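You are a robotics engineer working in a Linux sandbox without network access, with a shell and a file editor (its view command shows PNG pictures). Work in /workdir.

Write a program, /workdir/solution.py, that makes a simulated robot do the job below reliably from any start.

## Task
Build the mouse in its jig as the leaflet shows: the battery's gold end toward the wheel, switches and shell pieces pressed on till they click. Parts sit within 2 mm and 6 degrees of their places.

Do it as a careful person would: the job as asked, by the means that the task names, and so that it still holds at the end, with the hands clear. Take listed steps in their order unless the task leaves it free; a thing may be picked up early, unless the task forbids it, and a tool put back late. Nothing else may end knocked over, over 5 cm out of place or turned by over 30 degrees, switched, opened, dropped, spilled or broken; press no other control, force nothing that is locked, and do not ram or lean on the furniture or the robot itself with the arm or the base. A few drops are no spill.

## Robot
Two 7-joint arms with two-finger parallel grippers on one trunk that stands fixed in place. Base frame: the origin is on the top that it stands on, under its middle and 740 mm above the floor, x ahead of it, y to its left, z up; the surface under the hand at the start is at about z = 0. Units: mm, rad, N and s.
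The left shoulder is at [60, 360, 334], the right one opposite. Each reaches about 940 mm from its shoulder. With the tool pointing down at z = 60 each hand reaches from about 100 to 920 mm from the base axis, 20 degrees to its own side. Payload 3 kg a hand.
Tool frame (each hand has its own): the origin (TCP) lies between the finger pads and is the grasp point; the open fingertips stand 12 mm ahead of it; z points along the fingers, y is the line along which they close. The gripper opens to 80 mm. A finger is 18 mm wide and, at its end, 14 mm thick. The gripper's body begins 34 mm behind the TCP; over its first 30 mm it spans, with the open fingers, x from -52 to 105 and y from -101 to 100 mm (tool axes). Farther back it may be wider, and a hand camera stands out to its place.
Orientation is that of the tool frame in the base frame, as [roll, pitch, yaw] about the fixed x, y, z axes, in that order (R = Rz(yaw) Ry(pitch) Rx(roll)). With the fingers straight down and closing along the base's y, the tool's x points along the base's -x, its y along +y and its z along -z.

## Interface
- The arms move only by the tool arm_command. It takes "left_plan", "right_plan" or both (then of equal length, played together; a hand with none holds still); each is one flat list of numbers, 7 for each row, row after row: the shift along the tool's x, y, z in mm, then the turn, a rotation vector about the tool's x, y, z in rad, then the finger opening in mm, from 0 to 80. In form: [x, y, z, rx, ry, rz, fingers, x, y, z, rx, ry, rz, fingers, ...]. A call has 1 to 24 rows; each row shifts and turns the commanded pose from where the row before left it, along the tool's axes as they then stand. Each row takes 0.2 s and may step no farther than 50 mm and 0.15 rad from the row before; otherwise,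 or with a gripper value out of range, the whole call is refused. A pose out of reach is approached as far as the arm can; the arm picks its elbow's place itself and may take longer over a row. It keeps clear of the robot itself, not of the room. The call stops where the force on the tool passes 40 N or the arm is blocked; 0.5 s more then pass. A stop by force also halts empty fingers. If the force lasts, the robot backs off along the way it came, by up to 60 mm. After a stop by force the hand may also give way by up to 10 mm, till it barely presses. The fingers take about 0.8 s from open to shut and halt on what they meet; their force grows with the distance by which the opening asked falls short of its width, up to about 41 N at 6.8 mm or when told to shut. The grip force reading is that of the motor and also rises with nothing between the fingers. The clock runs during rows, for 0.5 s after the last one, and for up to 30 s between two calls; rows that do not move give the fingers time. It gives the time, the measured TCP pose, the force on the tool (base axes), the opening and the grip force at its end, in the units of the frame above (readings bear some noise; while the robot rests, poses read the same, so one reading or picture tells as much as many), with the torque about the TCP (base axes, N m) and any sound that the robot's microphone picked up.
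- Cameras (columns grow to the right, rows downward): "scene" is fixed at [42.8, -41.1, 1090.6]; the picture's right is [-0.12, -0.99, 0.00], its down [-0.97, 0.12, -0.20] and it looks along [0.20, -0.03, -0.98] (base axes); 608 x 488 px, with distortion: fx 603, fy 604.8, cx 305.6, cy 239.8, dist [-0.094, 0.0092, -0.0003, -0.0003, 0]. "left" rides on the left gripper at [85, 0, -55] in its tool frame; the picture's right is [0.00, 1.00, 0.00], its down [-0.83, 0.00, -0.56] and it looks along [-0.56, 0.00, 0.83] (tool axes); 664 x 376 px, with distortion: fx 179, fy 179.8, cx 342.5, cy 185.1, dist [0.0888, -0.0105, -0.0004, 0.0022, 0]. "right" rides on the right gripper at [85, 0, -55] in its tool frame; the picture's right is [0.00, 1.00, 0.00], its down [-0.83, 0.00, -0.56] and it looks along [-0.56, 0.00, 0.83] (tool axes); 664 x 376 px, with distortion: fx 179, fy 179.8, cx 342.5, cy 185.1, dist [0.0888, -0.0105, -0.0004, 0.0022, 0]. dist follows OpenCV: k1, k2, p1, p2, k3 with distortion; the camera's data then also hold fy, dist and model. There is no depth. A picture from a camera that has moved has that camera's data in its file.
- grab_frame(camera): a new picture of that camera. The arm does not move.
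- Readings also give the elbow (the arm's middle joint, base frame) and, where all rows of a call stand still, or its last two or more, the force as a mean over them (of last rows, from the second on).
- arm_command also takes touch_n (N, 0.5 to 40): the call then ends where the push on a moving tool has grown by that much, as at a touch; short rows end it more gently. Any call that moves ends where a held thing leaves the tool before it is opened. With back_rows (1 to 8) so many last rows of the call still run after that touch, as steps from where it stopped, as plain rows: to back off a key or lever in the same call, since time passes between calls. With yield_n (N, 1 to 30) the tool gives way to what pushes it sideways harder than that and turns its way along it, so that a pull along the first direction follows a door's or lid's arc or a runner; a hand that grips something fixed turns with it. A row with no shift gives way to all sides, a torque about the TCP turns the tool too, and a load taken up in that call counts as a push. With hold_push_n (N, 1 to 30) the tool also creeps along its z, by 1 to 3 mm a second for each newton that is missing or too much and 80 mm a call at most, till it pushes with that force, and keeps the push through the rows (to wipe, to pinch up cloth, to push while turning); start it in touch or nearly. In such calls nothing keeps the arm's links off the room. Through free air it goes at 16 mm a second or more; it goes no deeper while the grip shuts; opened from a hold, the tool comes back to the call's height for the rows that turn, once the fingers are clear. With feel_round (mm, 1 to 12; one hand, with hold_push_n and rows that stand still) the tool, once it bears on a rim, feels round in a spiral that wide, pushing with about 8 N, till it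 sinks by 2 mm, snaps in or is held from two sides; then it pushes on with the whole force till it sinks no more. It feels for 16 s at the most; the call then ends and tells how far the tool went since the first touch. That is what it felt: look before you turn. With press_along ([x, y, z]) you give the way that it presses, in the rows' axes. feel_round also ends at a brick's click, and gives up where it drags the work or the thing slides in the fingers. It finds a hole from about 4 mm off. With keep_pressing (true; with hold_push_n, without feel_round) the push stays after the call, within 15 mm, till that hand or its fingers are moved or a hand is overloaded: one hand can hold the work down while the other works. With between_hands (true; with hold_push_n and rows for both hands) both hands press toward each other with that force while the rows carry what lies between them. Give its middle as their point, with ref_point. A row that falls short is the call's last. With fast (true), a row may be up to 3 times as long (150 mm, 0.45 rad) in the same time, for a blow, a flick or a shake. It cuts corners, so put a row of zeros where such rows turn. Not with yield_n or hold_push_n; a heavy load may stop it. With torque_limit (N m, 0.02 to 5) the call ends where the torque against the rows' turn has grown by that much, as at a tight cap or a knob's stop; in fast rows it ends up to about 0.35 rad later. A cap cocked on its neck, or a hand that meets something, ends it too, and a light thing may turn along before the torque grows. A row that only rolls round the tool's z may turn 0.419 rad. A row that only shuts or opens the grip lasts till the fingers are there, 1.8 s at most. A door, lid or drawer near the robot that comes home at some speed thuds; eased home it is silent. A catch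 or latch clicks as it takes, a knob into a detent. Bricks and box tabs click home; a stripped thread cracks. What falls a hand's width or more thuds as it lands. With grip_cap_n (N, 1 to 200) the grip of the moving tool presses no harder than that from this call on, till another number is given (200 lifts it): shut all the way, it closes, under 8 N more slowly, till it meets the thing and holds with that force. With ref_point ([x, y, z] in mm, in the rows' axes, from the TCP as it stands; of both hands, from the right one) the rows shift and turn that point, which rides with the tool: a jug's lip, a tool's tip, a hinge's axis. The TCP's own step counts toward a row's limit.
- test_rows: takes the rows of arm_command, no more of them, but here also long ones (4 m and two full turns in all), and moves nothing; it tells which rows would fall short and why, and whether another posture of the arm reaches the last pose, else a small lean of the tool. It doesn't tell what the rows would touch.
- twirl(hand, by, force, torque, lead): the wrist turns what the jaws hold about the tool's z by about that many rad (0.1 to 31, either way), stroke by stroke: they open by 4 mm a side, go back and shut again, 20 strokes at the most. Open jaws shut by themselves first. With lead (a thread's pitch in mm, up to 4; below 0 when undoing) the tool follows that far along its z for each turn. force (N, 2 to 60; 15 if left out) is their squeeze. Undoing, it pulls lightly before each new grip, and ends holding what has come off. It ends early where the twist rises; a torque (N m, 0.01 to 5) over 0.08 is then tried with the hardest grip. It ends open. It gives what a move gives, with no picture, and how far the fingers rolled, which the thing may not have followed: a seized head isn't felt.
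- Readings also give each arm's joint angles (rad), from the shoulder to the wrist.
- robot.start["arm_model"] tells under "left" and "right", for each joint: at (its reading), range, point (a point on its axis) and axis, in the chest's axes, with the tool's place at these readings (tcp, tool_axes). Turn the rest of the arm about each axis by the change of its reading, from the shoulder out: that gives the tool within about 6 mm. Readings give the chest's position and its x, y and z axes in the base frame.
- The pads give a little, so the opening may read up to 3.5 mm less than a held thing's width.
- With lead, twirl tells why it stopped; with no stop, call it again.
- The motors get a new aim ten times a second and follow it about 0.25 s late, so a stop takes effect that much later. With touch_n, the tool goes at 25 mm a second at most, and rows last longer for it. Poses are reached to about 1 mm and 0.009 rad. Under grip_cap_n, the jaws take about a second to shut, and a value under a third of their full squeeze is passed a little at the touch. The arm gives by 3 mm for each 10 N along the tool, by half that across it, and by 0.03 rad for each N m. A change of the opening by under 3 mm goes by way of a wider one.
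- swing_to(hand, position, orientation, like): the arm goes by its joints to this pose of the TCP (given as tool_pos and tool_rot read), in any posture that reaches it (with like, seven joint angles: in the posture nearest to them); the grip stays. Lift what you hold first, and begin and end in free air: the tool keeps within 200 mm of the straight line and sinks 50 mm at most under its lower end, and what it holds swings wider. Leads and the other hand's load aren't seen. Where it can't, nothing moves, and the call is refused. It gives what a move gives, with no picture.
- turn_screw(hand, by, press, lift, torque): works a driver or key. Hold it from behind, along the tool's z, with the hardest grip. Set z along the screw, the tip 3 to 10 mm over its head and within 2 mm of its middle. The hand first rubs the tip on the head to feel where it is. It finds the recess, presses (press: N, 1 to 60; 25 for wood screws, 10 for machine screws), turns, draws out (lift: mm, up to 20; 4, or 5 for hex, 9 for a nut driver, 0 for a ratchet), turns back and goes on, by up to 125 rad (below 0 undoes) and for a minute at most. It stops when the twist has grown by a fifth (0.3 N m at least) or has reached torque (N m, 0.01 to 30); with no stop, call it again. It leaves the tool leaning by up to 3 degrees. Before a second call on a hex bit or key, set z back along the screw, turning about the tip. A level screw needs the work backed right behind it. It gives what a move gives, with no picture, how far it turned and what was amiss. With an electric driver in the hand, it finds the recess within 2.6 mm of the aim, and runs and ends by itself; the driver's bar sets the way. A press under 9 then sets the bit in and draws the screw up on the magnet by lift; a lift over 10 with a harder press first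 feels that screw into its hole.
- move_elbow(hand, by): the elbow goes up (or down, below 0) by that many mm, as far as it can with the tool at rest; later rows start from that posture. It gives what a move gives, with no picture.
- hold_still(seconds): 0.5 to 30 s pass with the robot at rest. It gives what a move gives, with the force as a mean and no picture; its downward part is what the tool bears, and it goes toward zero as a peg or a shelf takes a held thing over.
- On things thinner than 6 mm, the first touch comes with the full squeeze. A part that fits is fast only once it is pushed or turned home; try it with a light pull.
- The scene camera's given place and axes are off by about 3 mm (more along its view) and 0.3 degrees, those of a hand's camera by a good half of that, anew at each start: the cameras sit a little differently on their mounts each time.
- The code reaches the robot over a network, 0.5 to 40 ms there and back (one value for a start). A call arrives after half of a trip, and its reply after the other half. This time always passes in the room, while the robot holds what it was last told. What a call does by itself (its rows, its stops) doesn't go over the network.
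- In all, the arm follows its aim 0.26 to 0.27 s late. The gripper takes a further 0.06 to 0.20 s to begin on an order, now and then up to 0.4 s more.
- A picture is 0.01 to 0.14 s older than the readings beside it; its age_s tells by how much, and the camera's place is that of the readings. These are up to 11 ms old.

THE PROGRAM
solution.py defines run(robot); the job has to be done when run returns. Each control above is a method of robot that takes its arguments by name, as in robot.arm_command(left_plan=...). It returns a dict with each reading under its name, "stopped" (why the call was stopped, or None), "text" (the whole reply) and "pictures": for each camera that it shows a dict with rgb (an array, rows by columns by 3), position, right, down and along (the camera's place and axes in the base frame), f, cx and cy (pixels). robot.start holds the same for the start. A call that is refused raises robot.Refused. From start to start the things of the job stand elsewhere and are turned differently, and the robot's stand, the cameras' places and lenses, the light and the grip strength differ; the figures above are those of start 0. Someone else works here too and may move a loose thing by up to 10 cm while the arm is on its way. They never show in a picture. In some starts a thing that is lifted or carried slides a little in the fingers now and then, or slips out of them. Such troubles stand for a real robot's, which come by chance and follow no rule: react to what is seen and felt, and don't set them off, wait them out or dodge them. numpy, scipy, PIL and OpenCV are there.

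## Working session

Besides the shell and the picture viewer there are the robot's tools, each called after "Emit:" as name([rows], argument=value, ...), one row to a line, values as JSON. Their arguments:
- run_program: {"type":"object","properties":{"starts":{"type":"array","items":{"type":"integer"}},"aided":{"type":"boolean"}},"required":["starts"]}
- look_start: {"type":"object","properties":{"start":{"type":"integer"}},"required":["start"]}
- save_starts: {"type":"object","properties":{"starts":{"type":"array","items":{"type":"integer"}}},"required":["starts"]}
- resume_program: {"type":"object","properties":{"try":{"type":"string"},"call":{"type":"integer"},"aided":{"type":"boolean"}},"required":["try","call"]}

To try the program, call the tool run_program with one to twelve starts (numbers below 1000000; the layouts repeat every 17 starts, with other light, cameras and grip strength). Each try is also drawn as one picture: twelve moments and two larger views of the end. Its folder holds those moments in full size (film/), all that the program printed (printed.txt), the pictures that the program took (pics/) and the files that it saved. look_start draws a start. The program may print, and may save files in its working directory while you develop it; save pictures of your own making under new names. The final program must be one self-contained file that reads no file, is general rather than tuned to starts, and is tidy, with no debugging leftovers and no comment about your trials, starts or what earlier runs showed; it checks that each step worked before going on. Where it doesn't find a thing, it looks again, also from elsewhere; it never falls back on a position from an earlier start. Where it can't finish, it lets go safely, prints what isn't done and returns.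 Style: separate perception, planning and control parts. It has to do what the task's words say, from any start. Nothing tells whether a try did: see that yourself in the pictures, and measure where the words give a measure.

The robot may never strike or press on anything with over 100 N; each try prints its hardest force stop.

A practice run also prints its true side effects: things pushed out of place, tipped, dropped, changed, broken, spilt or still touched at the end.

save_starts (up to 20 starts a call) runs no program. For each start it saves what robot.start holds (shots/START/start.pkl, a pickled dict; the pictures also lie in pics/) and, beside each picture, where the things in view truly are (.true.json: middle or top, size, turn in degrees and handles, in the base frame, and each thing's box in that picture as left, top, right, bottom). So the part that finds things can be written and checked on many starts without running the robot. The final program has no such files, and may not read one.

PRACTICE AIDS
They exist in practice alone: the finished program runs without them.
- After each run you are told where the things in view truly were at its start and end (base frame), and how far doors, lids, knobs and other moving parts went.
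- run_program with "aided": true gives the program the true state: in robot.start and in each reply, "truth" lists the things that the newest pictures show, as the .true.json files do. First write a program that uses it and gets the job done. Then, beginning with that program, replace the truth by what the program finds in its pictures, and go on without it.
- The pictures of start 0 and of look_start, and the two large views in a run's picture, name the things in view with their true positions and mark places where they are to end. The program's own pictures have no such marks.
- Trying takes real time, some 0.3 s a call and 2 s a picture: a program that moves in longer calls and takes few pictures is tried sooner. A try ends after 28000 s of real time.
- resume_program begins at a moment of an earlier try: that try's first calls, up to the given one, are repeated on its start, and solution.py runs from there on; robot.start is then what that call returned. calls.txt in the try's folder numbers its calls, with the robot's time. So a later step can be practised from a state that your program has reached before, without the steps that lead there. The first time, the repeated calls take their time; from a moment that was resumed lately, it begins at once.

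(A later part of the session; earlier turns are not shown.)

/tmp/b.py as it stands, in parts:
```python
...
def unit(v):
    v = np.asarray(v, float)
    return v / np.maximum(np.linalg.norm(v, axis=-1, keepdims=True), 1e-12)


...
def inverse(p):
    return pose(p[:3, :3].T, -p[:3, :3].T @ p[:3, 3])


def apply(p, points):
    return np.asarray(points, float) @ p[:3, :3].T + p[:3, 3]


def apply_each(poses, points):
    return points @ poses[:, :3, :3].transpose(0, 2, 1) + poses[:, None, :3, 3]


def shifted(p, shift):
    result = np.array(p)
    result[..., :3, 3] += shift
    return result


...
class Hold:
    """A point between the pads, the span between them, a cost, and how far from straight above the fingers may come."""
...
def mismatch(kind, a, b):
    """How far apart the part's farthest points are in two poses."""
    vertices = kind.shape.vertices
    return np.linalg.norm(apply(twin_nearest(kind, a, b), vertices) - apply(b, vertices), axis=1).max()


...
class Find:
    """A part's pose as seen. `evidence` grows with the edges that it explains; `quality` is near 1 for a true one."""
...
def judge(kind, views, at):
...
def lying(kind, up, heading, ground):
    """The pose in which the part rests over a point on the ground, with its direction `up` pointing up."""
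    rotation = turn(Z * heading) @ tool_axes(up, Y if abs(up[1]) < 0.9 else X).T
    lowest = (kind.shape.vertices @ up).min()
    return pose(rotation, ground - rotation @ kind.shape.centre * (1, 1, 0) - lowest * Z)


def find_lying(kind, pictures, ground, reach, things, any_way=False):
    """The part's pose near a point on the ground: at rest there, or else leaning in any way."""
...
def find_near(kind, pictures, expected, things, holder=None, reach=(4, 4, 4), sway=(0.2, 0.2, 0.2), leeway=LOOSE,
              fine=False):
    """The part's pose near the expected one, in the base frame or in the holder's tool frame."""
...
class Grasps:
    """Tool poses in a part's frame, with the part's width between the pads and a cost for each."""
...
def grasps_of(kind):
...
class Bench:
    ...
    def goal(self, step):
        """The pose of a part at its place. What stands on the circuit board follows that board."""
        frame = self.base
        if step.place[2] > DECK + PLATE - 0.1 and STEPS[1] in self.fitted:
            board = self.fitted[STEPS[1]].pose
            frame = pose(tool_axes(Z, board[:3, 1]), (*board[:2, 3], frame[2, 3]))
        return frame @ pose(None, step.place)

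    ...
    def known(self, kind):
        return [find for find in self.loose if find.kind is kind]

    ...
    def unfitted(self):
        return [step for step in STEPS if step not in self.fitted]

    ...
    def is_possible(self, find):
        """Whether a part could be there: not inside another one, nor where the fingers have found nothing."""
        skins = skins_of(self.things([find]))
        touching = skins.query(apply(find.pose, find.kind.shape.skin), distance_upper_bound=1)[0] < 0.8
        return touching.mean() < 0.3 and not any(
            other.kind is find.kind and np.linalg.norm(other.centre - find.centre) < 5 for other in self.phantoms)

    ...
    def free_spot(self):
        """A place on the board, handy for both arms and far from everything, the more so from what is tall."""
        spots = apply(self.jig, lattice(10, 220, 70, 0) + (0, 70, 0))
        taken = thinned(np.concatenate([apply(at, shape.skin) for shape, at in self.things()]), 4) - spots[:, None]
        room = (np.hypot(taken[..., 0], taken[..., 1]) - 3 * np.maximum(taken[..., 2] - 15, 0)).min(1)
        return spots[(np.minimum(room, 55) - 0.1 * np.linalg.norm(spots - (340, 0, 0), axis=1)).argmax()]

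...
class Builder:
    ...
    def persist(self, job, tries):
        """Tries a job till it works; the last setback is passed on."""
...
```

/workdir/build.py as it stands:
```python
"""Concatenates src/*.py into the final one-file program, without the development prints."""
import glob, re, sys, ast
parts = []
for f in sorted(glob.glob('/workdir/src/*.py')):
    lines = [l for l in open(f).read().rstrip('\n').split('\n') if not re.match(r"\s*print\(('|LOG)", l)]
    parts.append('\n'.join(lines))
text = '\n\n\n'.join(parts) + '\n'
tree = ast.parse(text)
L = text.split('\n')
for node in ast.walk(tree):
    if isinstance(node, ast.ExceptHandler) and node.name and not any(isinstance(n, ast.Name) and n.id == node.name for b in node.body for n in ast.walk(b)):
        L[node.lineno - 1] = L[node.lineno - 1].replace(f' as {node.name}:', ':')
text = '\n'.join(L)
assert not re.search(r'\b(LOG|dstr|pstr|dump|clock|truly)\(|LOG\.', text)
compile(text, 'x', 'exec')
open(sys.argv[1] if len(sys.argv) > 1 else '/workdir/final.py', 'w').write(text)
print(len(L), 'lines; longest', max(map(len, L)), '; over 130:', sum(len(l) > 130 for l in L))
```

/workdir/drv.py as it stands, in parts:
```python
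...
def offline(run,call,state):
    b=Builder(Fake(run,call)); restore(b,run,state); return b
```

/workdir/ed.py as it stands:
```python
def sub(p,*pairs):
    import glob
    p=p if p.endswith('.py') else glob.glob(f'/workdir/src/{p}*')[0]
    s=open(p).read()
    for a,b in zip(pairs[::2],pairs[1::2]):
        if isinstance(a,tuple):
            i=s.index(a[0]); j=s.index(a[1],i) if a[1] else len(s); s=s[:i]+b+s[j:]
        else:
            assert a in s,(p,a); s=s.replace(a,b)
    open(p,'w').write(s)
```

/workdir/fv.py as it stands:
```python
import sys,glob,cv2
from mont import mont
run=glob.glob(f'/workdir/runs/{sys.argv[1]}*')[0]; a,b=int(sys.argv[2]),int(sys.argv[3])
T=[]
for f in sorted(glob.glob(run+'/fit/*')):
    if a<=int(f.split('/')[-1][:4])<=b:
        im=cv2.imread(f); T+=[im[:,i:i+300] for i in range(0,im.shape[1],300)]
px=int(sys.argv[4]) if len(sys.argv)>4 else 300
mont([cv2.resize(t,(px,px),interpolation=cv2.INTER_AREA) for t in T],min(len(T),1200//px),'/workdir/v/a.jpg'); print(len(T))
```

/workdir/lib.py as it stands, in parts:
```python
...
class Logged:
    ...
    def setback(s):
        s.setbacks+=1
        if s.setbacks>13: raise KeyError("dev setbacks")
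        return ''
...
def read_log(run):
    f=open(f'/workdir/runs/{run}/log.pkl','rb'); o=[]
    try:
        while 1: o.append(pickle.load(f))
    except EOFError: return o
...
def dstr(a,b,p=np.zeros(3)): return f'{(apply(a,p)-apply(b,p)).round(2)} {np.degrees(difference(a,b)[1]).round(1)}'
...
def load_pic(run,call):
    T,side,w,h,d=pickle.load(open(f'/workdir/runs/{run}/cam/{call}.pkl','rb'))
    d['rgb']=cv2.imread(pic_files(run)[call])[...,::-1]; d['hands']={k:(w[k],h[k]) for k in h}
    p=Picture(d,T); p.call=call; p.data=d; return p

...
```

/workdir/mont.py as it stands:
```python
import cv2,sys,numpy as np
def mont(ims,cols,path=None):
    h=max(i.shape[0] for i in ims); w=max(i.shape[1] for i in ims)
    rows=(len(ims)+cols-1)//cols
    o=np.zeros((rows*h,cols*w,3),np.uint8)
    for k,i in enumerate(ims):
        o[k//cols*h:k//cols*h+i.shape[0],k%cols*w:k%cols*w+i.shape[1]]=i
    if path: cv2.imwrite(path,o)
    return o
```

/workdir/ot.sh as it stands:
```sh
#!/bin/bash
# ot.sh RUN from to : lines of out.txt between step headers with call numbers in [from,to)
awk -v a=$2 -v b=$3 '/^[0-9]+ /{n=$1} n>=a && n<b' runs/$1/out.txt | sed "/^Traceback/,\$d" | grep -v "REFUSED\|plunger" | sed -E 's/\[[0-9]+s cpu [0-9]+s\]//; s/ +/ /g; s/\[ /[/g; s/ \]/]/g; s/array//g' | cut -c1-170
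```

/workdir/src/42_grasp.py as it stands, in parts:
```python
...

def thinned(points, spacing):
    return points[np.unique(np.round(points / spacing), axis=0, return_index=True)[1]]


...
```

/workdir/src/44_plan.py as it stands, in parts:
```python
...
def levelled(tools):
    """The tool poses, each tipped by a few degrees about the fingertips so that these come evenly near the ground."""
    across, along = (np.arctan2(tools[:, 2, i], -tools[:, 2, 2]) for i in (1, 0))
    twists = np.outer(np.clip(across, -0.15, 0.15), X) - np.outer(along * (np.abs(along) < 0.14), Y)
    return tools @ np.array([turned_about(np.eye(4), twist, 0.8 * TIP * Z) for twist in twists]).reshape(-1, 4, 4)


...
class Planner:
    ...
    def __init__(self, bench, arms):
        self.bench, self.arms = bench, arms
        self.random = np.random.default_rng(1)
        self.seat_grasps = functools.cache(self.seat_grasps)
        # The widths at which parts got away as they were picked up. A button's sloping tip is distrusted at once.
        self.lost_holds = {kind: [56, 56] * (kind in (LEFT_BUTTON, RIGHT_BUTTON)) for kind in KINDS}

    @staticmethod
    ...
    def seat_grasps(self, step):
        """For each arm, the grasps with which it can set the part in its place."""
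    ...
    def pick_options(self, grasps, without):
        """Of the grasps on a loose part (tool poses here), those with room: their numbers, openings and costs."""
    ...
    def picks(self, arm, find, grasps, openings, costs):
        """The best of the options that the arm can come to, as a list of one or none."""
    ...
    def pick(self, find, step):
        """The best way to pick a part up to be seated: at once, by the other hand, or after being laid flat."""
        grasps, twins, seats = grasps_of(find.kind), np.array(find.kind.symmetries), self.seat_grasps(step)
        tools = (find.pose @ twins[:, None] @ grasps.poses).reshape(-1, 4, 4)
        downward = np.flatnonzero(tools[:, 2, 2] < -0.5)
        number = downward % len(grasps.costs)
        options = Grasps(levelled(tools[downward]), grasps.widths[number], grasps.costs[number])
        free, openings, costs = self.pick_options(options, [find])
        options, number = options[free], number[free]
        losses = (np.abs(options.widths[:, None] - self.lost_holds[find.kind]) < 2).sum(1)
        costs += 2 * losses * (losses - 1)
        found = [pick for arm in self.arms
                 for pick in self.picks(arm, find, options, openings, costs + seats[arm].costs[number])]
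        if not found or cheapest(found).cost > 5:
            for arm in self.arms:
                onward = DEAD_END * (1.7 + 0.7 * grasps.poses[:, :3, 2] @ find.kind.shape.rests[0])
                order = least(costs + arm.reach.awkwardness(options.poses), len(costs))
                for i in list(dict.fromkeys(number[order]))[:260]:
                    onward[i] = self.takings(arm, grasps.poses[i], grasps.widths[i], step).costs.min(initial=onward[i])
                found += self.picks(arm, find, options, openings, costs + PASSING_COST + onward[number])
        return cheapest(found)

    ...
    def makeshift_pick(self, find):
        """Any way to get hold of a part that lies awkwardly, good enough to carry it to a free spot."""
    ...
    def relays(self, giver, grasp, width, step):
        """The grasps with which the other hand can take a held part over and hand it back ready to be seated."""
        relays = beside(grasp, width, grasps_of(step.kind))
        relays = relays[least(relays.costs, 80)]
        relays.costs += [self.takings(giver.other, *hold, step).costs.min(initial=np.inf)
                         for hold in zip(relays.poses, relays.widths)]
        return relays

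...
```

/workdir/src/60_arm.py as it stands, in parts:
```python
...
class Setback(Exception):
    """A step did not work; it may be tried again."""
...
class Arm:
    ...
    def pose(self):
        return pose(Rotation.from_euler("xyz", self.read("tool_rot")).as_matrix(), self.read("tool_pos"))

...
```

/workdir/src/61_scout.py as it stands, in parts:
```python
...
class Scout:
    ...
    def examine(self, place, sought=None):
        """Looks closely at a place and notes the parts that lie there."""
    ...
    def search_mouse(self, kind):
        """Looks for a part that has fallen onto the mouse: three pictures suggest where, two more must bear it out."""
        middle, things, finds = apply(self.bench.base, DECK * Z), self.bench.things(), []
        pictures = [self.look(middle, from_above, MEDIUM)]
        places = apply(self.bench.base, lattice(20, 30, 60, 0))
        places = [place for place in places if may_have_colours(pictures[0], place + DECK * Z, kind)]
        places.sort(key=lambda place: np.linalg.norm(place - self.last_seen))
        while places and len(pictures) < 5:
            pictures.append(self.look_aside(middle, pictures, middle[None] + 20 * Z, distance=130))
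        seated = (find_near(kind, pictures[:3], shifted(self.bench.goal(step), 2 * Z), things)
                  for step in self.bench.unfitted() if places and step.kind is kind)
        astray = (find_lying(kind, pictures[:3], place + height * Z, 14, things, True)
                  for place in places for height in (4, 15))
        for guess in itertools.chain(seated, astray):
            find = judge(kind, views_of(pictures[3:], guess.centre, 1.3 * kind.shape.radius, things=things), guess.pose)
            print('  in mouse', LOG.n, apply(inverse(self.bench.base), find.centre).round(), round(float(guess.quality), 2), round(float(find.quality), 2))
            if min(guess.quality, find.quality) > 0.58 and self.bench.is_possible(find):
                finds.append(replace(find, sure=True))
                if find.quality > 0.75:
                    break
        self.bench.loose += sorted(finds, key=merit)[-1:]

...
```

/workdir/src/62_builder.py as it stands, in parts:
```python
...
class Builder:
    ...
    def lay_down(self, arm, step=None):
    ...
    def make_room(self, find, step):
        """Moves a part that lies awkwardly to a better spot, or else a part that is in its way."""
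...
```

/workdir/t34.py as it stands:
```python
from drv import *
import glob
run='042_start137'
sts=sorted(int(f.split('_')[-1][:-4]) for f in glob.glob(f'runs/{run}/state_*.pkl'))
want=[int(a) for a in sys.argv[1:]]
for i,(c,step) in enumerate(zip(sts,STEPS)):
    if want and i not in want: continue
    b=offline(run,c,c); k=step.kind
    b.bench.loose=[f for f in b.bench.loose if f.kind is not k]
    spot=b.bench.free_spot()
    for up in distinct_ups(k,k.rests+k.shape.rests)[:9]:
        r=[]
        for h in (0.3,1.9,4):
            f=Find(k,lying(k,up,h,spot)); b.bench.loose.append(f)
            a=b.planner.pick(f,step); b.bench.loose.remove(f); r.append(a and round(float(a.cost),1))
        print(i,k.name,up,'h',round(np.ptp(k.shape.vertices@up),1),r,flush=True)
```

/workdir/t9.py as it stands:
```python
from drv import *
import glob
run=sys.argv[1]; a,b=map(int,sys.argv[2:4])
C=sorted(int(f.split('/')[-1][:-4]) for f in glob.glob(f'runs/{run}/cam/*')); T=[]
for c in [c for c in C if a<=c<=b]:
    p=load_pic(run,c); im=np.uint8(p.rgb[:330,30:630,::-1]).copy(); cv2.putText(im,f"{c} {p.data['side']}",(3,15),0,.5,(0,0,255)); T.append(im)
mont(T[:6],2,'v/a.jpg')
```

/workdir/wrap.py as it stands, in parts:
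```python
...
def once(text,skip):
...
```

```bash
cd /workdir && cat > e.py <<'E'
from ed import sub
sub('62','''            elif step.kind is NOSE and approach.cost > DEAD_END:
                self.scout.examine(*self.lay_down(self.pick(find, replace(approach, makeshift=True)), step))
''','''            elif approach.makeshift:
                self.scout.examine(*self.lay_down(self.pick(find, approach), step))
''')
sub('44','''                found += self.picks(arm, find, options, openings, costs + PASSING_COST + onward[number])
''','''                frail = (onward[number] >= DEAD_END) & (find.kind is NOSE)
                found += [replace(pick, makeshift=frail[pick.number])
                          for pick in self.picks(arm, find, options, openings, costs + PASSING_COST + onward[number])]
''')
E
python e.py; cat > t37.py <<'E'
from drv import *
import glob
run='044_start152'
b=offline(run,825,683)
C=sorted(int(f.split('/')[-1][:-4]) for f in glob.glob(f'runs/{run}/cam/*'))
P=[load_pic(run,c) for c in C if 825<c<=843]; print(len(P))
it=iter(P[-5:]); b.scout.look=lambda *a:next(it)
for a in b.arms: a.held=None
b.scout.search_mouse(LEFT_BUTTON); print([(f.kind.name,f.centre,mismatch(f.kind,f.pose,b.bench.goal(STEPS[10]))) for f in b.bench.known(LEFT_BUTTON)])
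for s in STEPS[:10]:
    f=b.bench.fitted[s]; print(s.kind.name,b.bench.is_possible(f),end=';')
E
python t37.py; python t34.py 9 10 11
```

```text
6
9 nose strip [0.   1.   0.03] h 7.7 [4.7, 4.7, 4.8]
9 nose strip [-0.   -0.96 -0.26] h 9.8 [5.8, 5.8, 5.8]
9 nose strip [0.95 0.29 0.1 ] h 10.1 [20.1, 20.0, 20.2]
9 nose strip [-0.95  0.29  0.1 ] h 10.1 [19.9, 20.2, 20.3]
9 nose strip [ 0.92 -0.    0.4 ] h 16.2 [None, None, None]
9 nose strip [-0.92  0.    0.4 ] h 16.2 [None, None, None]
9 nose strip [-0.   -0.75  0.67] h 18.8 [4.3, 24.0, 25.3]
9 nose strip [-0.  0.  1.] h 24.3 [1.6, 1.6, 1.6]
10 left button [ 0.94 -0.14 -0.31] h 19.1 [4.2, 4.2, 4.3]
10 left button [ 0.85 -0.21 -0.49] h 19.4 [4.2, 4.2, 4.2]
10 left button [-0.91  0.21  0.36] h 17.3 [7.7, 7.5, 7.9]
10 left button [ 0.64 -0.06  0.77] h 39.0 [7.1, 7.9, 7.1]
10 left button [-0.39  0.    0.92] h 30.9 [6.1, 6.3, 6.1]
10 left button [-0.33  0.91  0.24] h 41.3 [25.8, 24.6, 25.8]
10 left button [ 0.  1. -0.] h 51.3 [22.5, 21.5, 23.3]
10 left button [0.   0.76 0.65] h 45.2 [27.8, 28.9, 33.5]
11 right button [-0.94 -0.14 -0.31] h 19.1 [4.2, 4.4, 4.1]
11 right button [-0.85 -0.21 -0.49] h 19.4 [4.1, 4.2, 4.1]
11 right button [0.91 0.21 0.36] h 17.3 [7.7, 7.4, 7.3]
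11 right button [-0.64 -0.06  0.77] h 39.0 [7.1, 7.8, 7.0]
11 right button [0.39 0.   0.92] h 30.9 [6.2, 6.4, 6.1]
11 right button [0.33 0.91 0.24] h 41.3 [24.6, 25.6, 24.7]
11 right button [ 0.  1. -0.] h 51.3 [21.5, 23.3, 21.5]
11 right button [-0.    0.76  0.65] h 45.2 [28.0, 28.0, 27.9]Traceback (most recent call last):
  File "/workdir/t37.py", line 9, in <module>
    b.scout.search_mouse(LEFT_BUTTON); print([(f.kind.name,f.centre,mismatch(f.kind,f.pose,b.bench.goal(STEPS[10]))) for f in b.bench.known(LEFT_BUTTON)])
    ~~~~~~~~~~~~~~~~~~~~^^^^^^^^^^^^^
  File "/workdir/src/61_scout.py", line 211, in search_mouse
    print('  in mouse', LOG.n, apply(inverse(self.bench.base), find.centre).round(), round(float(guess.quality), 2), round(float(find.quality), 2))
                        ^^^^^
AttributeError: 'NoneType' object has no attribute 'n'
```

```bash
cd /workdir && sed -i 's/^b=offline(run,825,683)/b=offline(run,825,683); lib.LOG=type("L",(),{"n":0})/' t37.py && python t37.py; cat > t38.py <<'E'
from drv import *
import glob
run='042_start137'
sts=sorted(int(f.split('_')[-1][:-4]) for f in glob.glob(f'runs/{run}/state_*.pkl'))
c,step=sts[10],STEPS[10]
b=offline(run,c,c); k=step.kind
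b.bench.loose=[f for f in b.bench.loose if f.kind is not k]
spot=b.bench.free_spot()
print(RIM)
for n in (0,2,3,4,5):
  b.planner.lost_holds[k]=[56]*n
  for h in (0.3,1.9):
    f=Find(k,lying(k,unit((-.91,.21,.36)),h,spot)); b.bench.loose.append(f)
    a=b.planner.pick(f,step); g=inverse(f.pose)@a.path[-1]
    print(n,round(a.cost,1),round(a.width,1),g[:3,3],g[:3,2],a.path[-1][2,:3])
    if n==5:
        a=b.planner.makeshift_pick(f);  g=inverse(f.pose)@a.path[-1]; print('  makeshift',round(a.cost,1),round(a.width,1),g[:3,3],g[:3,1],a.path[-1][2,:3])
    b.bench.loose.remove(f)
E
python t38.py
```

```text
6
8.0
0 3.7 56.0 [-25.38  32.69  18.47] [ 0.51 -0.05 -0.86] [ 0.62 -0.04 -0.79]
0 3.5 56.0 [-25.38  32.69  18.47] [ 0.51 -0.05 -0.86] [ 0.62 -0.04 -0.79]
2 7.7 56.0 [-25.38  32.69  18.47] [ 0.51 -0.05 -0.86] [ 0.62 -0.04 -0.79]
2 7.5 56.0 [-25.38  32.69  18.47] [ 0.51 -0.05 -0.86] [ 0.62 -0.04 -0.79]
3 15.7 56.0 [-25.38  32.69  18.47] [ 0.51 -0.05 -0.86] [ 0.62 -0.04 -0.79]
3 15.5 56.0 [-25.38  32.69  18.47] [ 0.51 -0.05 -0.86] [ 0.62 -0.04 -0.79]
4 27.7 56.0 [-25.38  32.69  18.47] [ 0.51 -0.05 -0.86] [ 0.62 -0.04 -0.79]
4 27.5 56.0 [-25.38  32.69  18.47] [ 0.51 -0.05 -0.86] [ 0.62 -0.04 -0.79]
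5 34.3 37.3 [-25.58  21.98  28.02] [ 0.77 -0.49 -0.4 ] [ 0.29  0.12 -0.95]
  makeshift 1.1 59.5 [-16.79  33.45  28.73] [-0.01 -0.87  0.49] [ 0.03  0.   -1.  ]
5 34.1 37.3 [-24.23  24.06  26.99] [ 0.86 -0.21 -0.46] [-0.    0.12 -0.99]
  makeshift 1.3 41.6 [-23.29  17.06  25.13] [-0.41 -0.42 -0.81] [ 0.06 -0.   -1.  ]Traceback (most recent call last):
  File "/workdir/t37.py", line 9, in <module>
    b.scout.search_mouse(LEFT_BUTTON); print([(f.kind.name,f.centre,mismatch(f.kind,f.pose,b.bench.goal(STEPS[10]))) for f in b.bench.known(LEFT_BUTTON)])
    ~~~~~~~~~~~~~~~~~~~~^^^^^^^^^^^^^
  File "/workdir/src/61_scout.py", line 209, in search_mouse
    for guess in itertools.chain(seated, astray):
                 ~~~~~~~~~~~~~~~^^^^^^^^^^^^^^^^
  File "/workdir/src/61_scout.py", line 205, in <genexpr>
    seated = (find_near(kind, pictures[:3], shifted(self.bench.goal(step), 2 * Z), things)
              ~~~~~~~~~^^^^^^^^^^^^^^^^^^^^^^^^^^^^^^^^^^^^^^^^^^^^^^^^^^^^^^^^^^^^^^^^^^^
  File "/workdir/src/24_fit.py", line 247, in find_near
    find = best_fit(kind, views, [expected] + guesses, leeway, expected)
  File "/workdir/lib.py", line 67, in best_fit
    LOG.fits+=1; os.makedirs('fit',exist_ok=True); mont(TILES,len(TILES),f'fit/{LOG.n:04d}_{LOG.fits:03d}.jpg')
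    ^^^^^^^^
AttributeError: type object 'L' has no attribute 'fits'
```

```bash
cd /workdir && sed -i 's/{"n":0}/{"n":0,"fits":0}/' t37.py && python t37.py; rm -rf fit; cat > t39.py <<'E'
from drv import *
import glob
run='042_start137'
sts=sorted(int(f.split('_')[-1][:-4]) for f in glob.glob(f'runs/{run}/state_*.pkl'))
c,step=sts[10],STEPS[10]
k=step.kind
for h in k.holds[4:]: h.swing=1.35
k.holds.append(Hold((-16,30.5,13),(4,53,0),0.2,1.35))
b=offline(run,c,c)
b.bench.loose=[f for f in b.bench.loose if f.kind is not k]
spot=b.bench.free_spot()
find=Find(k,lying(k,unit((-.91,.21,.36)),1.9,spot)); b.bench.loose.append(find)
P=b.planner
grasps,seats=grasps_of(k),P.seat_grasps(step)
tools=find.pose@grasps.poses
number=np.flatnonzero(tools[:,2,2]<-0.5)
options=Grasps(levelled(tools[number]),grasps.widths[number],grasps.costs[number])
free,op,costs=P.pick_options(options,[find]); options,number=options[free],number[free]
skin=apply(find.pose,k.shape.skin)
def meas(tool):
    x,y,z=apply(inverse(tool),skin).T
    ins=np.minimum(9-abs(x),TIP-z); r=[]
    for d in (-1.5,0,1.5):
        m=(ins>d)&(z>-6); r.append(np.ptp(y[m]))
    m=np.flatnonzero((ins>0)&(z>-6)); a,c=k.shape.skin[m[y[m].argmin()]],k.shape.skin[m[y[m].argmax()]]
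    return np.round(r,1),*[p.round() for p in sorted([a,c],key=lambda p:p[1])]
for t,w,i,c in list(zip(options.poses,options.widths,number,costs))[::2]:
    if w<50: continue
    g=grasps.poses[i]
    print(round(w,1),g[:3,3].round(),g[:3,2],'lean',round(np.degrees(np.arccos(-t[2,2]))),'c',round(c,1),'seat',round(min(s.costs[j] for s in seats.values() for j in (i,i^1)),1),*meas(t),'air',meas(find.pose@g)[0],'relay',round(P.relays(b.arms[0],g,w,step).costs.min(initial=99),1))
E
python t39.py | sed -E 's/ +/ /g; s/\[ /[/g'
```

```text
6
  in mouse 0 [-19.  31.  24.] 0.75 0.26
  in mouse 0 [-22.   6.  19.] 0.06 -0.47
  in mouse 0 [-20.   4.  29.] -0.01 -0.34
  in mouse 0 [-19.  32.  25.] 0.67 0.18
  in mouse 0 [-17.  32.  29.] 0.47 -0.11
  in mouse 0 [ 15. -28.  18.] -0.22 -0.6
  in mouse 0 [ 12. -27.  47.] -0.34 -0.29
  in mouse 0 [-12.  32.   8.] 0.23 -0.09
  in mouse 0 [-14.  37.  29.] 0.09 -0.36
  in mouse 0 [-19.  31.  24.] 0.66 0.08
  in mouse 0 [-18.  32.  28.] 0.56 -0.12
  in mouse 0 [ 15. -29.  18.] -0.29 -0.28
  in mouse 0 [ 12. -40.  40.] -0.23 -0.34
[]
lens False;circuit board True;switch False;switch False;wheel True;battery True;weight True;weight True;speed key True;nose strip True;56.0 [-23. 33. 15.] [0.89 -0.37 -0.26] lean 0 c 0.7 seat inf [55.1 54.7 54.2] [-28. 5. 8.] [-5. 55. 15.] air [56. 56. 56.] relay 2.4
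56.0 [-25. 34. 10.] [0.89 -0.37 -0.26] lean 0 c 1.1 seat inf [55.1 54.8 54.5] [-28. 5. 8.] [-5. 56. 13.] air [56. 56. 56.] relay 2.4
56.0 [-22. 33. 20.] [0.89 -0.37 -0.26] lean 0 c 0.8 seat inf [54.9 54.4 53.7] [-28. 5. 11.] [-6. 56. 14.] air [56. 55.8 55.7] relay 2.4
56.0 [-25. 34. 15.] [0.89 -0.37 -0.26] lean 0 c 0.9 seat inf [54.7 54.2 53.1] [-28. 5. 8.] [-7. 55. 14.] air [56. 56. 55.8] relay 2.4
56.0 [-26. 34. 10.] [0.89 -0.37 -0.26] lean 0 c 1.3 seat inf [54.8 54.4 53.7] [-28. 5. 8.] [-6. 55. 14.] air [56. 56. 55.8] relay 2.4
56.0 [-23. 33. 21.] [0.89 -0.37 -0.26] lean 0 c 1.1 seat inf [54.4 53.6 52.5] [-28. 5. 11.] [-8. 55. 14.] air [56. 55.8 55.7] relay 2.3
56.0 [-22. 33. 17.] [0.8 -0.33 -0.5 ] lean 9 c 0.7 seat inf [55.1 55. 54.3] [-28. 5. 8.] [-5. 55. 15.] air [56. 56. 55.9] relay 2.4
56.0 [-25. 34. 12.] [0.8 -0.33 -0.5 ] lean 9 c 0.9 seat inf [55.1 55. 54.3] [-28. 5. 8.] [-5. 55. 15.] air [56. 56. 55.9] relay 2.4
56.0 [-20. 32. 22.] [0.8 -0.33 -0.5 ] lean 9 c 1.1 seat inf [55.1 54.8 54.1] [-28. 5. 10.] [-5. 55. 15.] air [56. 55.9 55.7] relay 2.3
56.0 [-24. 34. 18.] [0.8 -0.33 -0.5 ] lean 9 c 0.8 seat inf [55. 54.3 53.3] [-28. 5. 8.] [-7. 55. 14.] air [56. 55.9 55.6] relay 2.3
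56.0 [-26. 35. 13.] [0.8 -0.33 -0.5 ] lean 9 c 1.1 seat inf [55. 54.3 53.3] [-28. 5. 8.] [-7. 55. 14.] air [56. 55.9 55.6] relay 2.4
56.0 [-21. 33. 23.] [0.8 -0.33 -0.5 ] lean 9 c 1.0 seat 3.7 [55. 54.2 53.1] [-28. 5. 10.] [-7. 55. 14.] air [56. 55.9 55.5] relay 2.3
56.0 [-25. 34. 15.] [0.65 -0.27 -0.71] lean 23 c 1.4 seat 2.9 [55.2 55.2 54.5] [-28. 5. 8.] [-5. 55. 15.] air [56. 56. 55.8] relay 2.3
56.0 [-26. 34. 16.] [0.65 -0.27 -0.71] lean 23 c 1.1 seat 2.2 [55.2 55. 53.8] [-28. 5. 8.] [-5. 55. 16.] air [56. 55.8 55.5] relay 2.3
56.0 [-24. 34. 17.] [0.46 -0.19 -0.87] lean 38 c 2.0 seat inf [55.5 55.5 55.5] [-28. 5. 8.] [-5. 55. 15.] air [56. 55.9 55.7] relay 2.3
55.1 [-21. 32. 14.] [0.94 -0.23 -0.26] lean 0 c 1.8 seat inf [55.1 55.1 54.8] [-28. 5. 8.] [-5. 56. 8.] air [55.2 55.2 55.2] relay 4.5
55.1 [-19. 31. 19.] [0.94 -0.23 -0.26] lean 0 c 1.5 seat inf [55.1 55.1 54.6] [-28. 5. 12.] [-5. 56. 8.] air [55.2 55.2 54.9] relay 3.8
55.1 [-24. 32. 15.] [0.94 -0.23 -0.26] lean 0 c 2.0 seat inf [54.5 54.1 53.4] [-28. 5. 8.] [-6. 55. 15.] air [54.7 54.3 53.6] relay 4.5
55.1 [-26. 33. 10.] [0.94 -0.23 -0.26] lean 0 c 2.4 seat inf [54.7 54.2 53.6] [-28. 5. 8.] [-7. 56. 10.] air [54.7 54.3 53.6] relay 4.5
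55.1 [-23. 32. 20.] [0.94 -0.23 -0.26] lean 0 c 2.2 seat inf [54.3 53.8 52.8] [-28. 5. 12.] [-7. 55. 14.] air [54.7 54.3 53.6] relay 2.6
55.1 [-24. 32. 17.] [0.84 -0.21 -0.5 ] lean 9 c 1.9 seat inf [54.6 54.2 53.5] [-28. 5. 8.] [-6. 56. 14.] air [54.8 54.4 53.7] relay 2.8
55.1 [-21. 32. 22.] [0.84 -0.21 -0.5 ] lean 9 c 2.1 seat inf [54.6 54.2 53.4] [-28. 5. 12.] [-6. 56. 14.] air [54.8 54.4 53.7] relay 2.6
55.1 [-22. 32. 19.] [0.69 -0.17 -0.71] lean 24 c 1.8 seat inf [54.8 54.4 54.1] [-28. 5. 8.] [-5. 56. 14.] air [54.8 54.6 54.4] relay 2.5
55.1 [-26. 33. 15.] [0.69 -0.17 -0.71] lean 24 c 2.1 seat inf [54.8 54.3 53.7] [-28. 5. 8.] [-6. 56. 12.] air [54.8 54.4 53.7] relay 2.5
55.1 [-24. 32. 20.] [0.69 -0.17 -0.71] lean 24 c 2.1 seat 3.4 [54.4 54. 53.1] [-28. 5. 8.] [-5. 55. 16.] air [54.6 54.4 53.2] relay 2.3
55.1 [-20. 31. 24.] [0.69 -0.17 -0.71] lean 24 c 3.4 seat 3.6 [54.4 54. 53. ] [-28. 5. 13.] [-5. 55. 16.] air [54.6 54.4 53.4] relay 2.3
55.1 [-22. 32. 21.] [0.49 -0.12 -0.87] lean 39 c 2.3 seat 1.9 [54.7 54.5 54.1] [-28. 5. 8.] [-5. 56. 14.] air [54.7 54.5 54.4] relay 2.4
```

```bash
cd /workdir && cat > t40.py <<'E'
from drv import *
import glob
for d in sorted(glob.glob('/workdir/runs/0[34][0-9]*')):
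    run=d.split('/')[-1]
    if run<'037' or not os.path.exists(d+'/log.pkl'): continue
    L=read_log(run); tr={}
    for i,(n,kw,r,t) in enumerate(L):
        h='left' if 'left_plan' in kw else 'right'
        if 'grip_cap_n' in kw and kw[h+'_plan'][-1]==0 and r[h+'_tool_pos'][2]<45 and r[h+'_grip_width']>20:
            p=np.array(r[h+'_tool_pos']); R=Rotation.from_euler('xyz',r[h+'_tool_rot']).as_matrix()
            for name,x in tr.items():
                if 'button' in name and np.linalg.norm(x['centre']-p)<22 and x.get('tilt',0)<85:
                    tip=(p+FINGER_MARKS@R.T)[:,2].min()
                    print(run,i+1,name[:14],'tilt',x.get('tilt'),'cap',kw['grip_cap_n'],'lean',round(np.degrees(np.arccos(-R[2,2]))),'roll',round(R[2,1],2),'tip',round(tip-12,1),'off',((x['centre']-p)@R).round(),'Fz',r[h+'_contact_force'][2],'w',[L[j][2].get(h+'_grip_width') for j in range(i,min(i+14,len(L))) if L[j][0]!='grab_frame'][::2])
        for x in r.get('truth') or []: tr[x['name']]=x
E
python t40.py | sed -E 's/ +/ /g; s/\[ /[/g'; python fv.py 044_start152 843 843 200 >/dev/null; python t9.py 044_start152 826 843
```

```text
037_start81 121 right mouse bu tilt 68 cap 25.0 lean 14 roll 0.04 tip -10.4 off [-2. -4. 7.] Fz 0.5 w [53.5, 53.5, 53.5, 58.5, 58.5, 58.5]
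037_start81 142 right mouse bu tilt 68 cap 25.0 lean 23 roll 0.04 tip 3.1 off [-11. -0. 4.] Fz -0.8 w [53.7, 53.7, 53.7, 53.7, 53.7, 53.7]
037_start81 179 right mouse bu tilt 68 cap 25.0 lean 18 roll -0.11 tip 7.3 off [-14. -1. 9.] Fz 5.2 w [30.3, 42.0, 42.0, 42.0, 42.0, 45.0]
037_start81 195 right mouse bu tilt 68 cap 25.0 lean 6 roll 0.1 tip 4.3 off [3. 2. 8.] Fz 0.6 w [35.5, 35.0, 35.0, 35.0, 35.0, 35.0]
037_start81 229 right mouse bu tilt 59 cap 25.0 lean 14 roll -0.0 tip 3.5 off [5. -0. 2.] Fz -1.0 w [53.8, 53.8, 53.8, 53.8, 53.8, 53.8]
038_start84 707 right mouse bu tilt 0 cap 25.0 lean 0 roll -0.0 tip 10.8 off [5. -0. 2.] Fz -0.5 w [54.1, 54.1, 54.1, 53.9, 53.9, 53.9]
038_start84 773 right mouse bu tilt 0 cap 25.0 lean 0 roll -0.0 tip 11.1 off [6. -0. 2.] Fz 0.5 w [54.0, 54.0, 54.0, 54.0, 54.0, 54.0]
038_start84 839 right mouse bu tilt 0 cap 25.0 lean 0 roll 0.0 tip 10.7 off [5. -0. 2.] Fz -0.2 w [54.1, 54.1, 54.1, 54.1, 54.1, 54.3]
039_start110 645 left mouse but tilt 0 cap 25.0 lean 29 roll -0.0 tip 10.1 off [3. 1. 6.] Fz 3.4 w [53.3, 53.3, 53.3, 53.3, 53.3, 53.3]
041_start109 901 right mouse bu tilt 68 cap 25.0 lean 22 roll -0.01 tip 1.2 off [6. 1. 4.] Fz 2.6 w [52.9, 0.0, 0.0, 0.0, 0.0]
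041_start109 920 right mouse bu tilt 68 cap 25.0 lean 21 roll 0.0 tip 2.3 off [6. 1. 5.] Fz 3.4 w [52.6, 0.1, 0.1, 0.1, 0.1]
041_start109 940 right mouse bu tilt 68 cap 25.0 lean 21 roll -0.01 tip 1.5 off [5. 1. 5.] Fz 2.3 w [53.0, 0.0, 0.0, 0.0, 0.0]
041_start109 958 right mouse bu tilt 68 cap 25.0 lean 23 roll -0.0 tip 2.2 off [5. 1. 5.] Fz 3.5 w [52.4, 64.3, 64.3, 64.3, 64.3, 64.3]
041_start109 977 right mouse bu tilt 68 cap 25.0 lean 23 roll 0.0 tip 2.0 off [5. 1. 5.] Fz 2.9 w [52.5, 63.7, 63.7, 63.7, 63.7, 63.7]
041_start109 995 right mouse bu tilt 68 cap 25.0 lean 37 roll 0.01 tip 1.9 off [-9. -1. 2.] Fz -1.1 w [53.6, 53.6, 53.6, 53.6, 53.6, 53.6]
041_start111 672 left mouse but tilt 56 cap 25.0 lean 25 roll 0.0 tip 1.6 off [-4. 1. 3.] Fz 0.1 w [53.6, 53.6, 53.6, 53.6, 53.6, 53.6]
042_start149 665 right mouse bu tilt 10 cap 7.0 lean 10 roll -0.15 tip -2.7 off [-1. -0. 3.] Fz -0.3 w [54.4, 54.4, 54.4, 59.6, 59.6, 59.6]
043_start140 1019 right mouse bu tilt 68 cap 25.0 lean 37 roll 0.03 tip 2.6 off [-9. -1. 3.] Fz 0.5 w [53.3, 53.3, 0.0, 0.0, 0.0]
044_start147 1404 right mouse bu tilt 3 cap 25.0 lean 29 roll 0.0 tip 8.7 off [3. 0. 5.] Fz -0.1 w [53.5, 53.5, 53.5, 53.5, 53.5, 53.5]
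044_start154 590 left mouse but tilt 68 cap 25.0 lean 23 roll 0.01 tip 2.1 off [6. -0. 5.] Fz 3.9 w [52.9, 0.1, 0.1, 0.1, 0.1]
044_start154 609 left mouse but tilt 68 cap 25.0 lean 22 roll 0.01 tip 1.9 off [6. -1. 5.] Fz 3.5 w [52.8, 0.1, 0.1, 0.1, 0.1]
044_start154 629 left mouse but tilt 68 cap 25.0 lean 37 roll 0.0 tip 0.4 off [-4. 0. 4.] Fz -0.2 w [52.9, 52.9, 52.7, 52.7, 23.0, 0.0]
044_start154 745 left mouse but tilt 68 cap 25.0 lean 23 roll 0.01 tip 2.1 off [6. -1. 5.] Fz 3.4 w [52.9, 0.0, 0.0, 0.0, 0.0]
044_start154 764 left mouse but tilt 68 cap 25.0 lean 24 roll 0.02 tip 2.0 off [5. -0. 5.] Fz 2.2 w [52.9, 6.3, 0.1, 0.1, 0.1]
044_start154 785 left mouse but tilt 68 cap 25.0 lean 37 roll -0.02 tip 2.5 off [-10. 1. 2.] Fz -0.8 w [53.5, 0.0]
```

View /workdir/v/a.jpg

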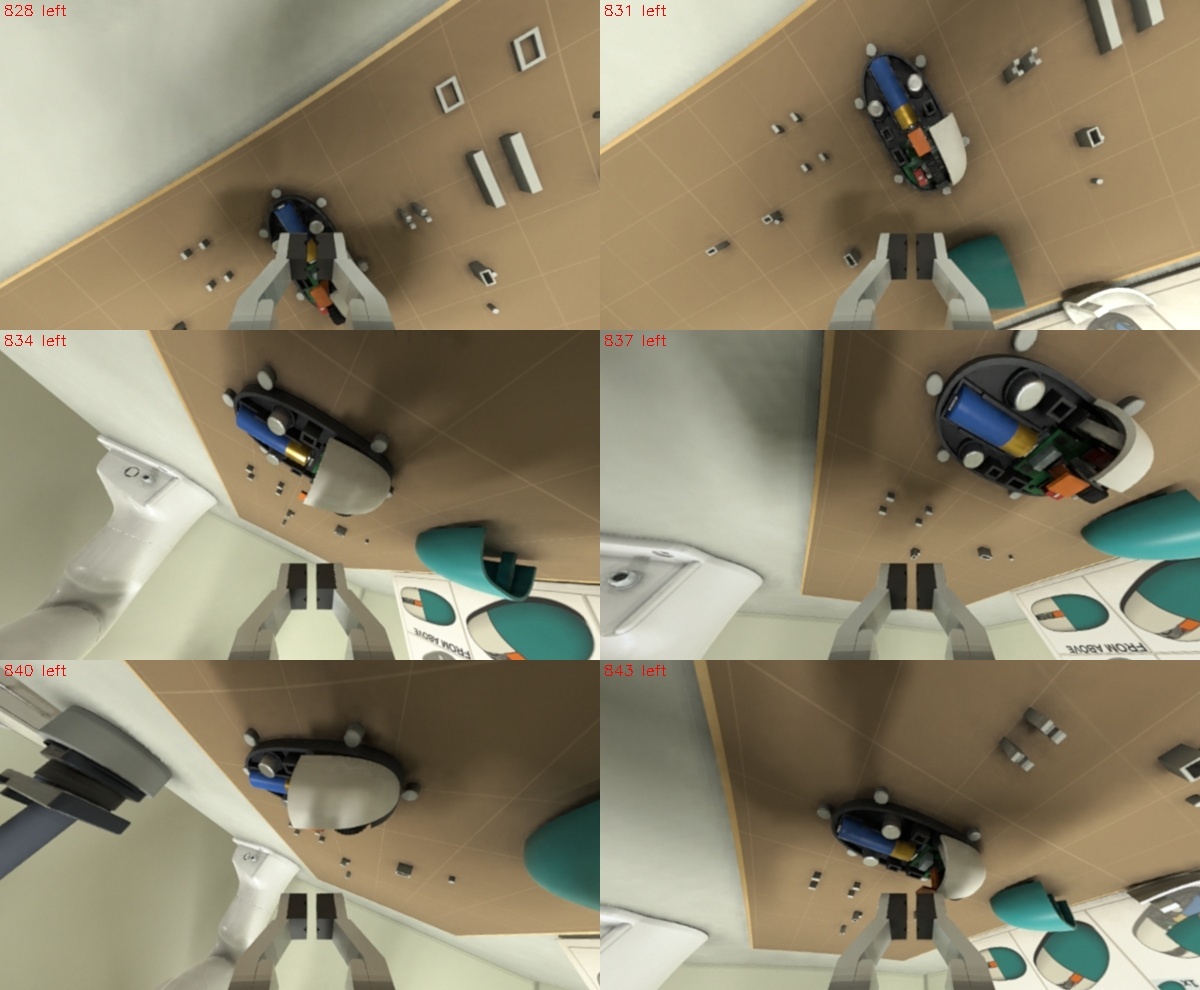

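```bash
cd /workdir && cat > e.py <<'E'
from ed import sub
sub('44','''        # The widths at which parts got away as they were picked up. A button's sloping tip is distrusted at once.
        self.lost_holds = {kind: [56, 56] * (kind in (LEFT_BUTTON, RIGHT_BUTTON)) for kind in KINDS}
''','''        self.lost_holds = {kind: [] for kind in KINDS}  # the widths at which parts got away as they were picked up
''',
'''        costs += 2 * losses * (losses - 1)
''','''        costs += losses * (losses + self.random.uniform(-1, 1, len(costs)))
        if find.kind in (LEFT_BUTTON, RIGHT_BUTTON):
            costs += 2 * np.minimum(taper(find, options), 2)
''')
sub('42','''def thinned(points''','''def taper(find, grasps):
    """How much narrower a part is well inside the pads than at their edges; where it tapers, it is squeezed out."""
    x, y, z = np.moveaxis(apply_each(np.linalg.inv(grasps.poses) @ find.pose, find.kind.shape.skin), 2, 0)
    inset = np.minimum(9 - np.abs(x), TIP - z) * (np.abs(y) < grasps.widths[:, None] / 2 + 2)
    return np.ptp(y * (inset > 0), axis=1) - np.ptp(y * (inset > 2), axis=1)


def thinned(points''')
sub('61',('        seated = (find_near(kind, pictures[:3]','            find = judge('),
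'''        for step in self.bench.unfitted():
            if places and step.kind is kind:
                find = find_near(kind, pictures, shifted(self.bench.goal(step), 2 * Z), things)
                print('  in seat', LOG.n, dstr(find.pose, self.bench.goal(step)), round(float(find.quality), 2))
                if find.quality > (0.5 if kind in SHELLS else 0.75):
                    self.bench.loose.append(replace(find, sure=True))
                    return
        for place, height in itertools.product(places, (4, 15)):
            guess = find_lying(kind, pictures[:3], place + height * Z, 14, things, True)
''')
E
python e.py; python t37.py; rm -rf fit; sed -i 's/for n in (0,2,3,4,5)/for n in (0,1,2,3,4)/' t38.py; python t38.py; sed -i 's/\[:9\]/[:5]/' t34.py; python t34.py 10
```

```text
6
  in seat 0 [-0.82  0.22  7.99] [-4.2  6.6  0.8] 0.67
[('left button', array([332.1 ,  32.65,  35.87]), np.float64(8.179520137263546))]
lens False;circuit board True;switch False;switch False;wheel True;battery True;weight True;weight True;speed key True;nose strip True;8.0
0 6.2 56.0 [-25.38  32.69  18.47] [ 0.51 -0.05 -0.86] [ 0.62 -0.04 -0.79]
0 6.0 55.1 [-21.67  31.62  21.31] [ 0.49 -0.1  -0.87] [ 0.63 -0.   -0.78]
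1 6.4 56.0 [-25.38  32.69  18.47] [ 0.51 -0.05 -0.86] [ 0.62 -0.04 -0.79]
1 6.6 56.0 [-25.38  32.69  18.47] [ 0.51 -0.05 -0.86] [ 0.62 -0.04 -0.79]
2 9.8 56.0 [-25.38  32.69  18.47] [ 0.51 -0.05 -0.86] [ 0.62 -0.04 -0.79]
2 9.0 55.1 [-21.67  31.62  21.31] [ 0.49 -0.1  -0.87] [ 0.63 -0.   -0.78]
3 12.8 55.1 [-21.67  31.62  21.31] [ 0.49 -0.1  -0.87] [ 0.63 -0.   -0.78]
3 12.7 55.1 [-21.67  31.62  21.31] [ 0.49 -0.1  -0.87] [ 0.63 -0.   -0.78]
4 23.2 55.1 [-21.67  31.62  21.31] [ 0.49 -0.1  -0.87] [ 0.63 -0.   -0.78]
4 19.4 56.0 [-25.38  32.69  18.47] [ 0.51 -0.05 -0.86] [ 0.62 -0.04 -0.79]
10 left button [ 0.94 -0.14 -0.31] h 19.1 [4.6, 4.6, 4.5]
10 left button [ 0.85 -0.21 -0.49] h 19.4 [4.8, 4.6, 4.6]
10 left button [-0.91  0.21  0.36] h 17.3 [6.2, 6.0, 6.4]
10 left button [ 0.64 -0.06  0.77] h 39.0 [3.7, 4.5, 3.7]
10 left button [-0.39  0.    0.92] h 30.9 [2.9, 3.1, 2.9]
```

```bash
cd /workdir && cat > e.py <<'E'
from ed import sub
sub('44','''        self.lost_holds = {kind: [] for kind in KINDS}  # the widths at which parts got away as they were picked up
''','''        self.tried = {step: [] for step in STEPS}
''',
('        losses = (np.abs(','        if find.kind in (LEFT_B'),
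'''        for grasp in self.tried[step]:
            costs += 3 * (np.abs((options.poses - find.pose @ grasp)[:, :3, 2:]) < (0.12, 2)).all((1, 2))
''')
sub('62','''        self.planner.lost_holds[find.kind].append(approach.width)
''','','''        self.planner.lost_holds[find.kind].pop()
''','',
('            if not approach:\n                self.make_room','        raise Setback("there is no room to grasp it")\n\n    def fetch'),
'''            if not approach:
                self.make_room(find, step)
                continue
            self.planner.tried[step].append(inverse(find.pose) @ approach.path[-1])
            arm = self.pick(find, approach)
            if not approach.makeshift:
                return arm
            self.scout.examine(*self.lay_down(arm, step))
''')
sub('15','(side * -21, 51, 0), 0, 0.8)','(side * -21, 51, 0), 0, 1.1)','(side * -13, 53, 0), 0.2, 0.8)','(side * -13, 53, 0), 0.2, 1.1)')
E
python e.py; cat > t38.py <<'E'
from drv import *
import glob
run='042_start137'
sts=sorted(int(f.split('_')[-1][:-4]) for f in glob.glob(f'runs/{run}/state_*.pkl'))
c,step=sts[10],STEPS[10]
k=step.kind
for h,up in ((0.3,(-.91,.21,.36)),(1.9,(-.9,.21,.39))):
  b=offline(run,c,c)
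  b.bench.loose=[f for f in b.bench.loose if f.kind is not k]
  spot=b.bench.free_spot()
  f=Find(k,lying(k,unit(up),h,spot)); b.bench.loose.append(f)
  for n in range(6):
    a=b.planner.pick(f,step); g=inverse(f.pose)@a.path[-1]; b.planner.tried[step].append(g)
    print(n,round(a.cost,1),round(a.width,1),g[:3,3],g[:3,2],a.path[-1][2,:3],taper(f,Grasps(a.path[-1][None],np.array([a.width]),0)))
E
python t38.py
```

```text
0 6.2 56.0 [-25.38  32.69  18.47] [ 0.51 -0.05 -0.86] [ 0.62 -0.04 -0.79] [1.26]
1 6.3 55.1 [-21.67  31.62  21.31] [ 0.49 -0.1  -0.87] [ 0.63 -0.   -0.78] [0.73]
2 8.0 56.0 [-21.65  31.15  22.51] [ 0.85 -0.19 -0.49] [-0.15  0.   -0.99] [1.5]
3 9.2 56.0 [-25.38  32.69  18.47] [ 0.51 -0.05 -0.86] [ 0.62 -0.04 -0.79] [1.26]
4 9.3 55.1 [-21.67  31.62  21.31] [ 0.49 -0.1  -0.87] [ 0.63 -0.   -0.78] [0.73]
5 11.0 56.0 [-21.65  31.15  22.51] [ 0.85 -0.19 -0.49] [-0.15  0.   -0.99] [1.5]
0 5.6 55.1 [-21.66  31.65  21.31] [ 0.49 -0.11 -0.87] [ 0.6 -0.  -0.8] [0.73]
1 5.8 56.0 [-25.38  32.69  18.47] [ 0.51 -0.05 -0.86] [ 0.59 -0.03 -0.8 ] [1.26]
2 5.9 56.0 [-22.8   31.62  19.71] [ 0.7  -0.13 -0.7 ] [-0.37  0.01 -0.93] [0.91]
3 6.2 56.0 [-25.35  32.67  14.69] [ 0.7  -0.13 -0.7 ] [-0.37  0.01 -0.93] [0.77]
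4 7.7 56.0 [-22.12  31.35  21.49] [ 0.9  -0.21 -0.39] [ 0. -0. -1.] [1.33]
5 8.6 55.1 [-21.66  31.65  21.31] [ 0.49 -0.11 -0.87] [ 0.6 -0.  -0.8] [0.73]
```

```bash
cd /workdir && cat > e.py <<'E'
from ed import sub
sub('62','''                print('!!', LOG.n, reason, LOG.setback())
''','''                print('!!', LOG.n, reason, LOG.setback())
                print(f"Trying again, since {reason}.")
''','''            self.persist(self.refasten, 3)
''','''            self.persist(self.refasten, 3)
            print(f"The {step.kind.name} is in its place.")
''')
E
python e.py; sed -i 's/grep -v "REFUSED\\|plunger"/grep -v "REFUSED\\|plunger\\|^Trying\\|in its place\\.$"/' ot.sh; cat ot.sh | tail -1 | cut -c1-200; cat dev_a.py; python build.py /tmp/b.py; python lint.py /tmp/b.py 120; cp dev_a.py solution.py
```

```text
awk -v a=$2 -v b=$3 '/^[0-9]+ /{n=$1} n>=a && n<b' runs/$1/out.txt | sed "/^Traceback/,\$d" | grep -v "REFUSED\|plunger\|^Trying\|in its place\.$" | sed -E 's/\[[0-9]+s cpu [0-9]+s\]//; s/ +/ /g; s/\[
import sys; sys.path.insert(0,'/workdir')
from drv import *
def run(robot):
    out=sys.stdout; sys.stdout=open('out.txt','w',1)
    try: lib.run(Logged(robot))
    except Exception: traceback.print_exc(file=sys.stdout)
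    print(lib.LOG.n,clock()); sys.stdout=out
    L=open('out.txt').readlines(); print(''.join([l[:110].rstrip()+'\n' for l in L if l.startswith('!!')][-12:]+L[-2:]))
3015 lines; longest 120 ; over 130: 0
0 over 120
```

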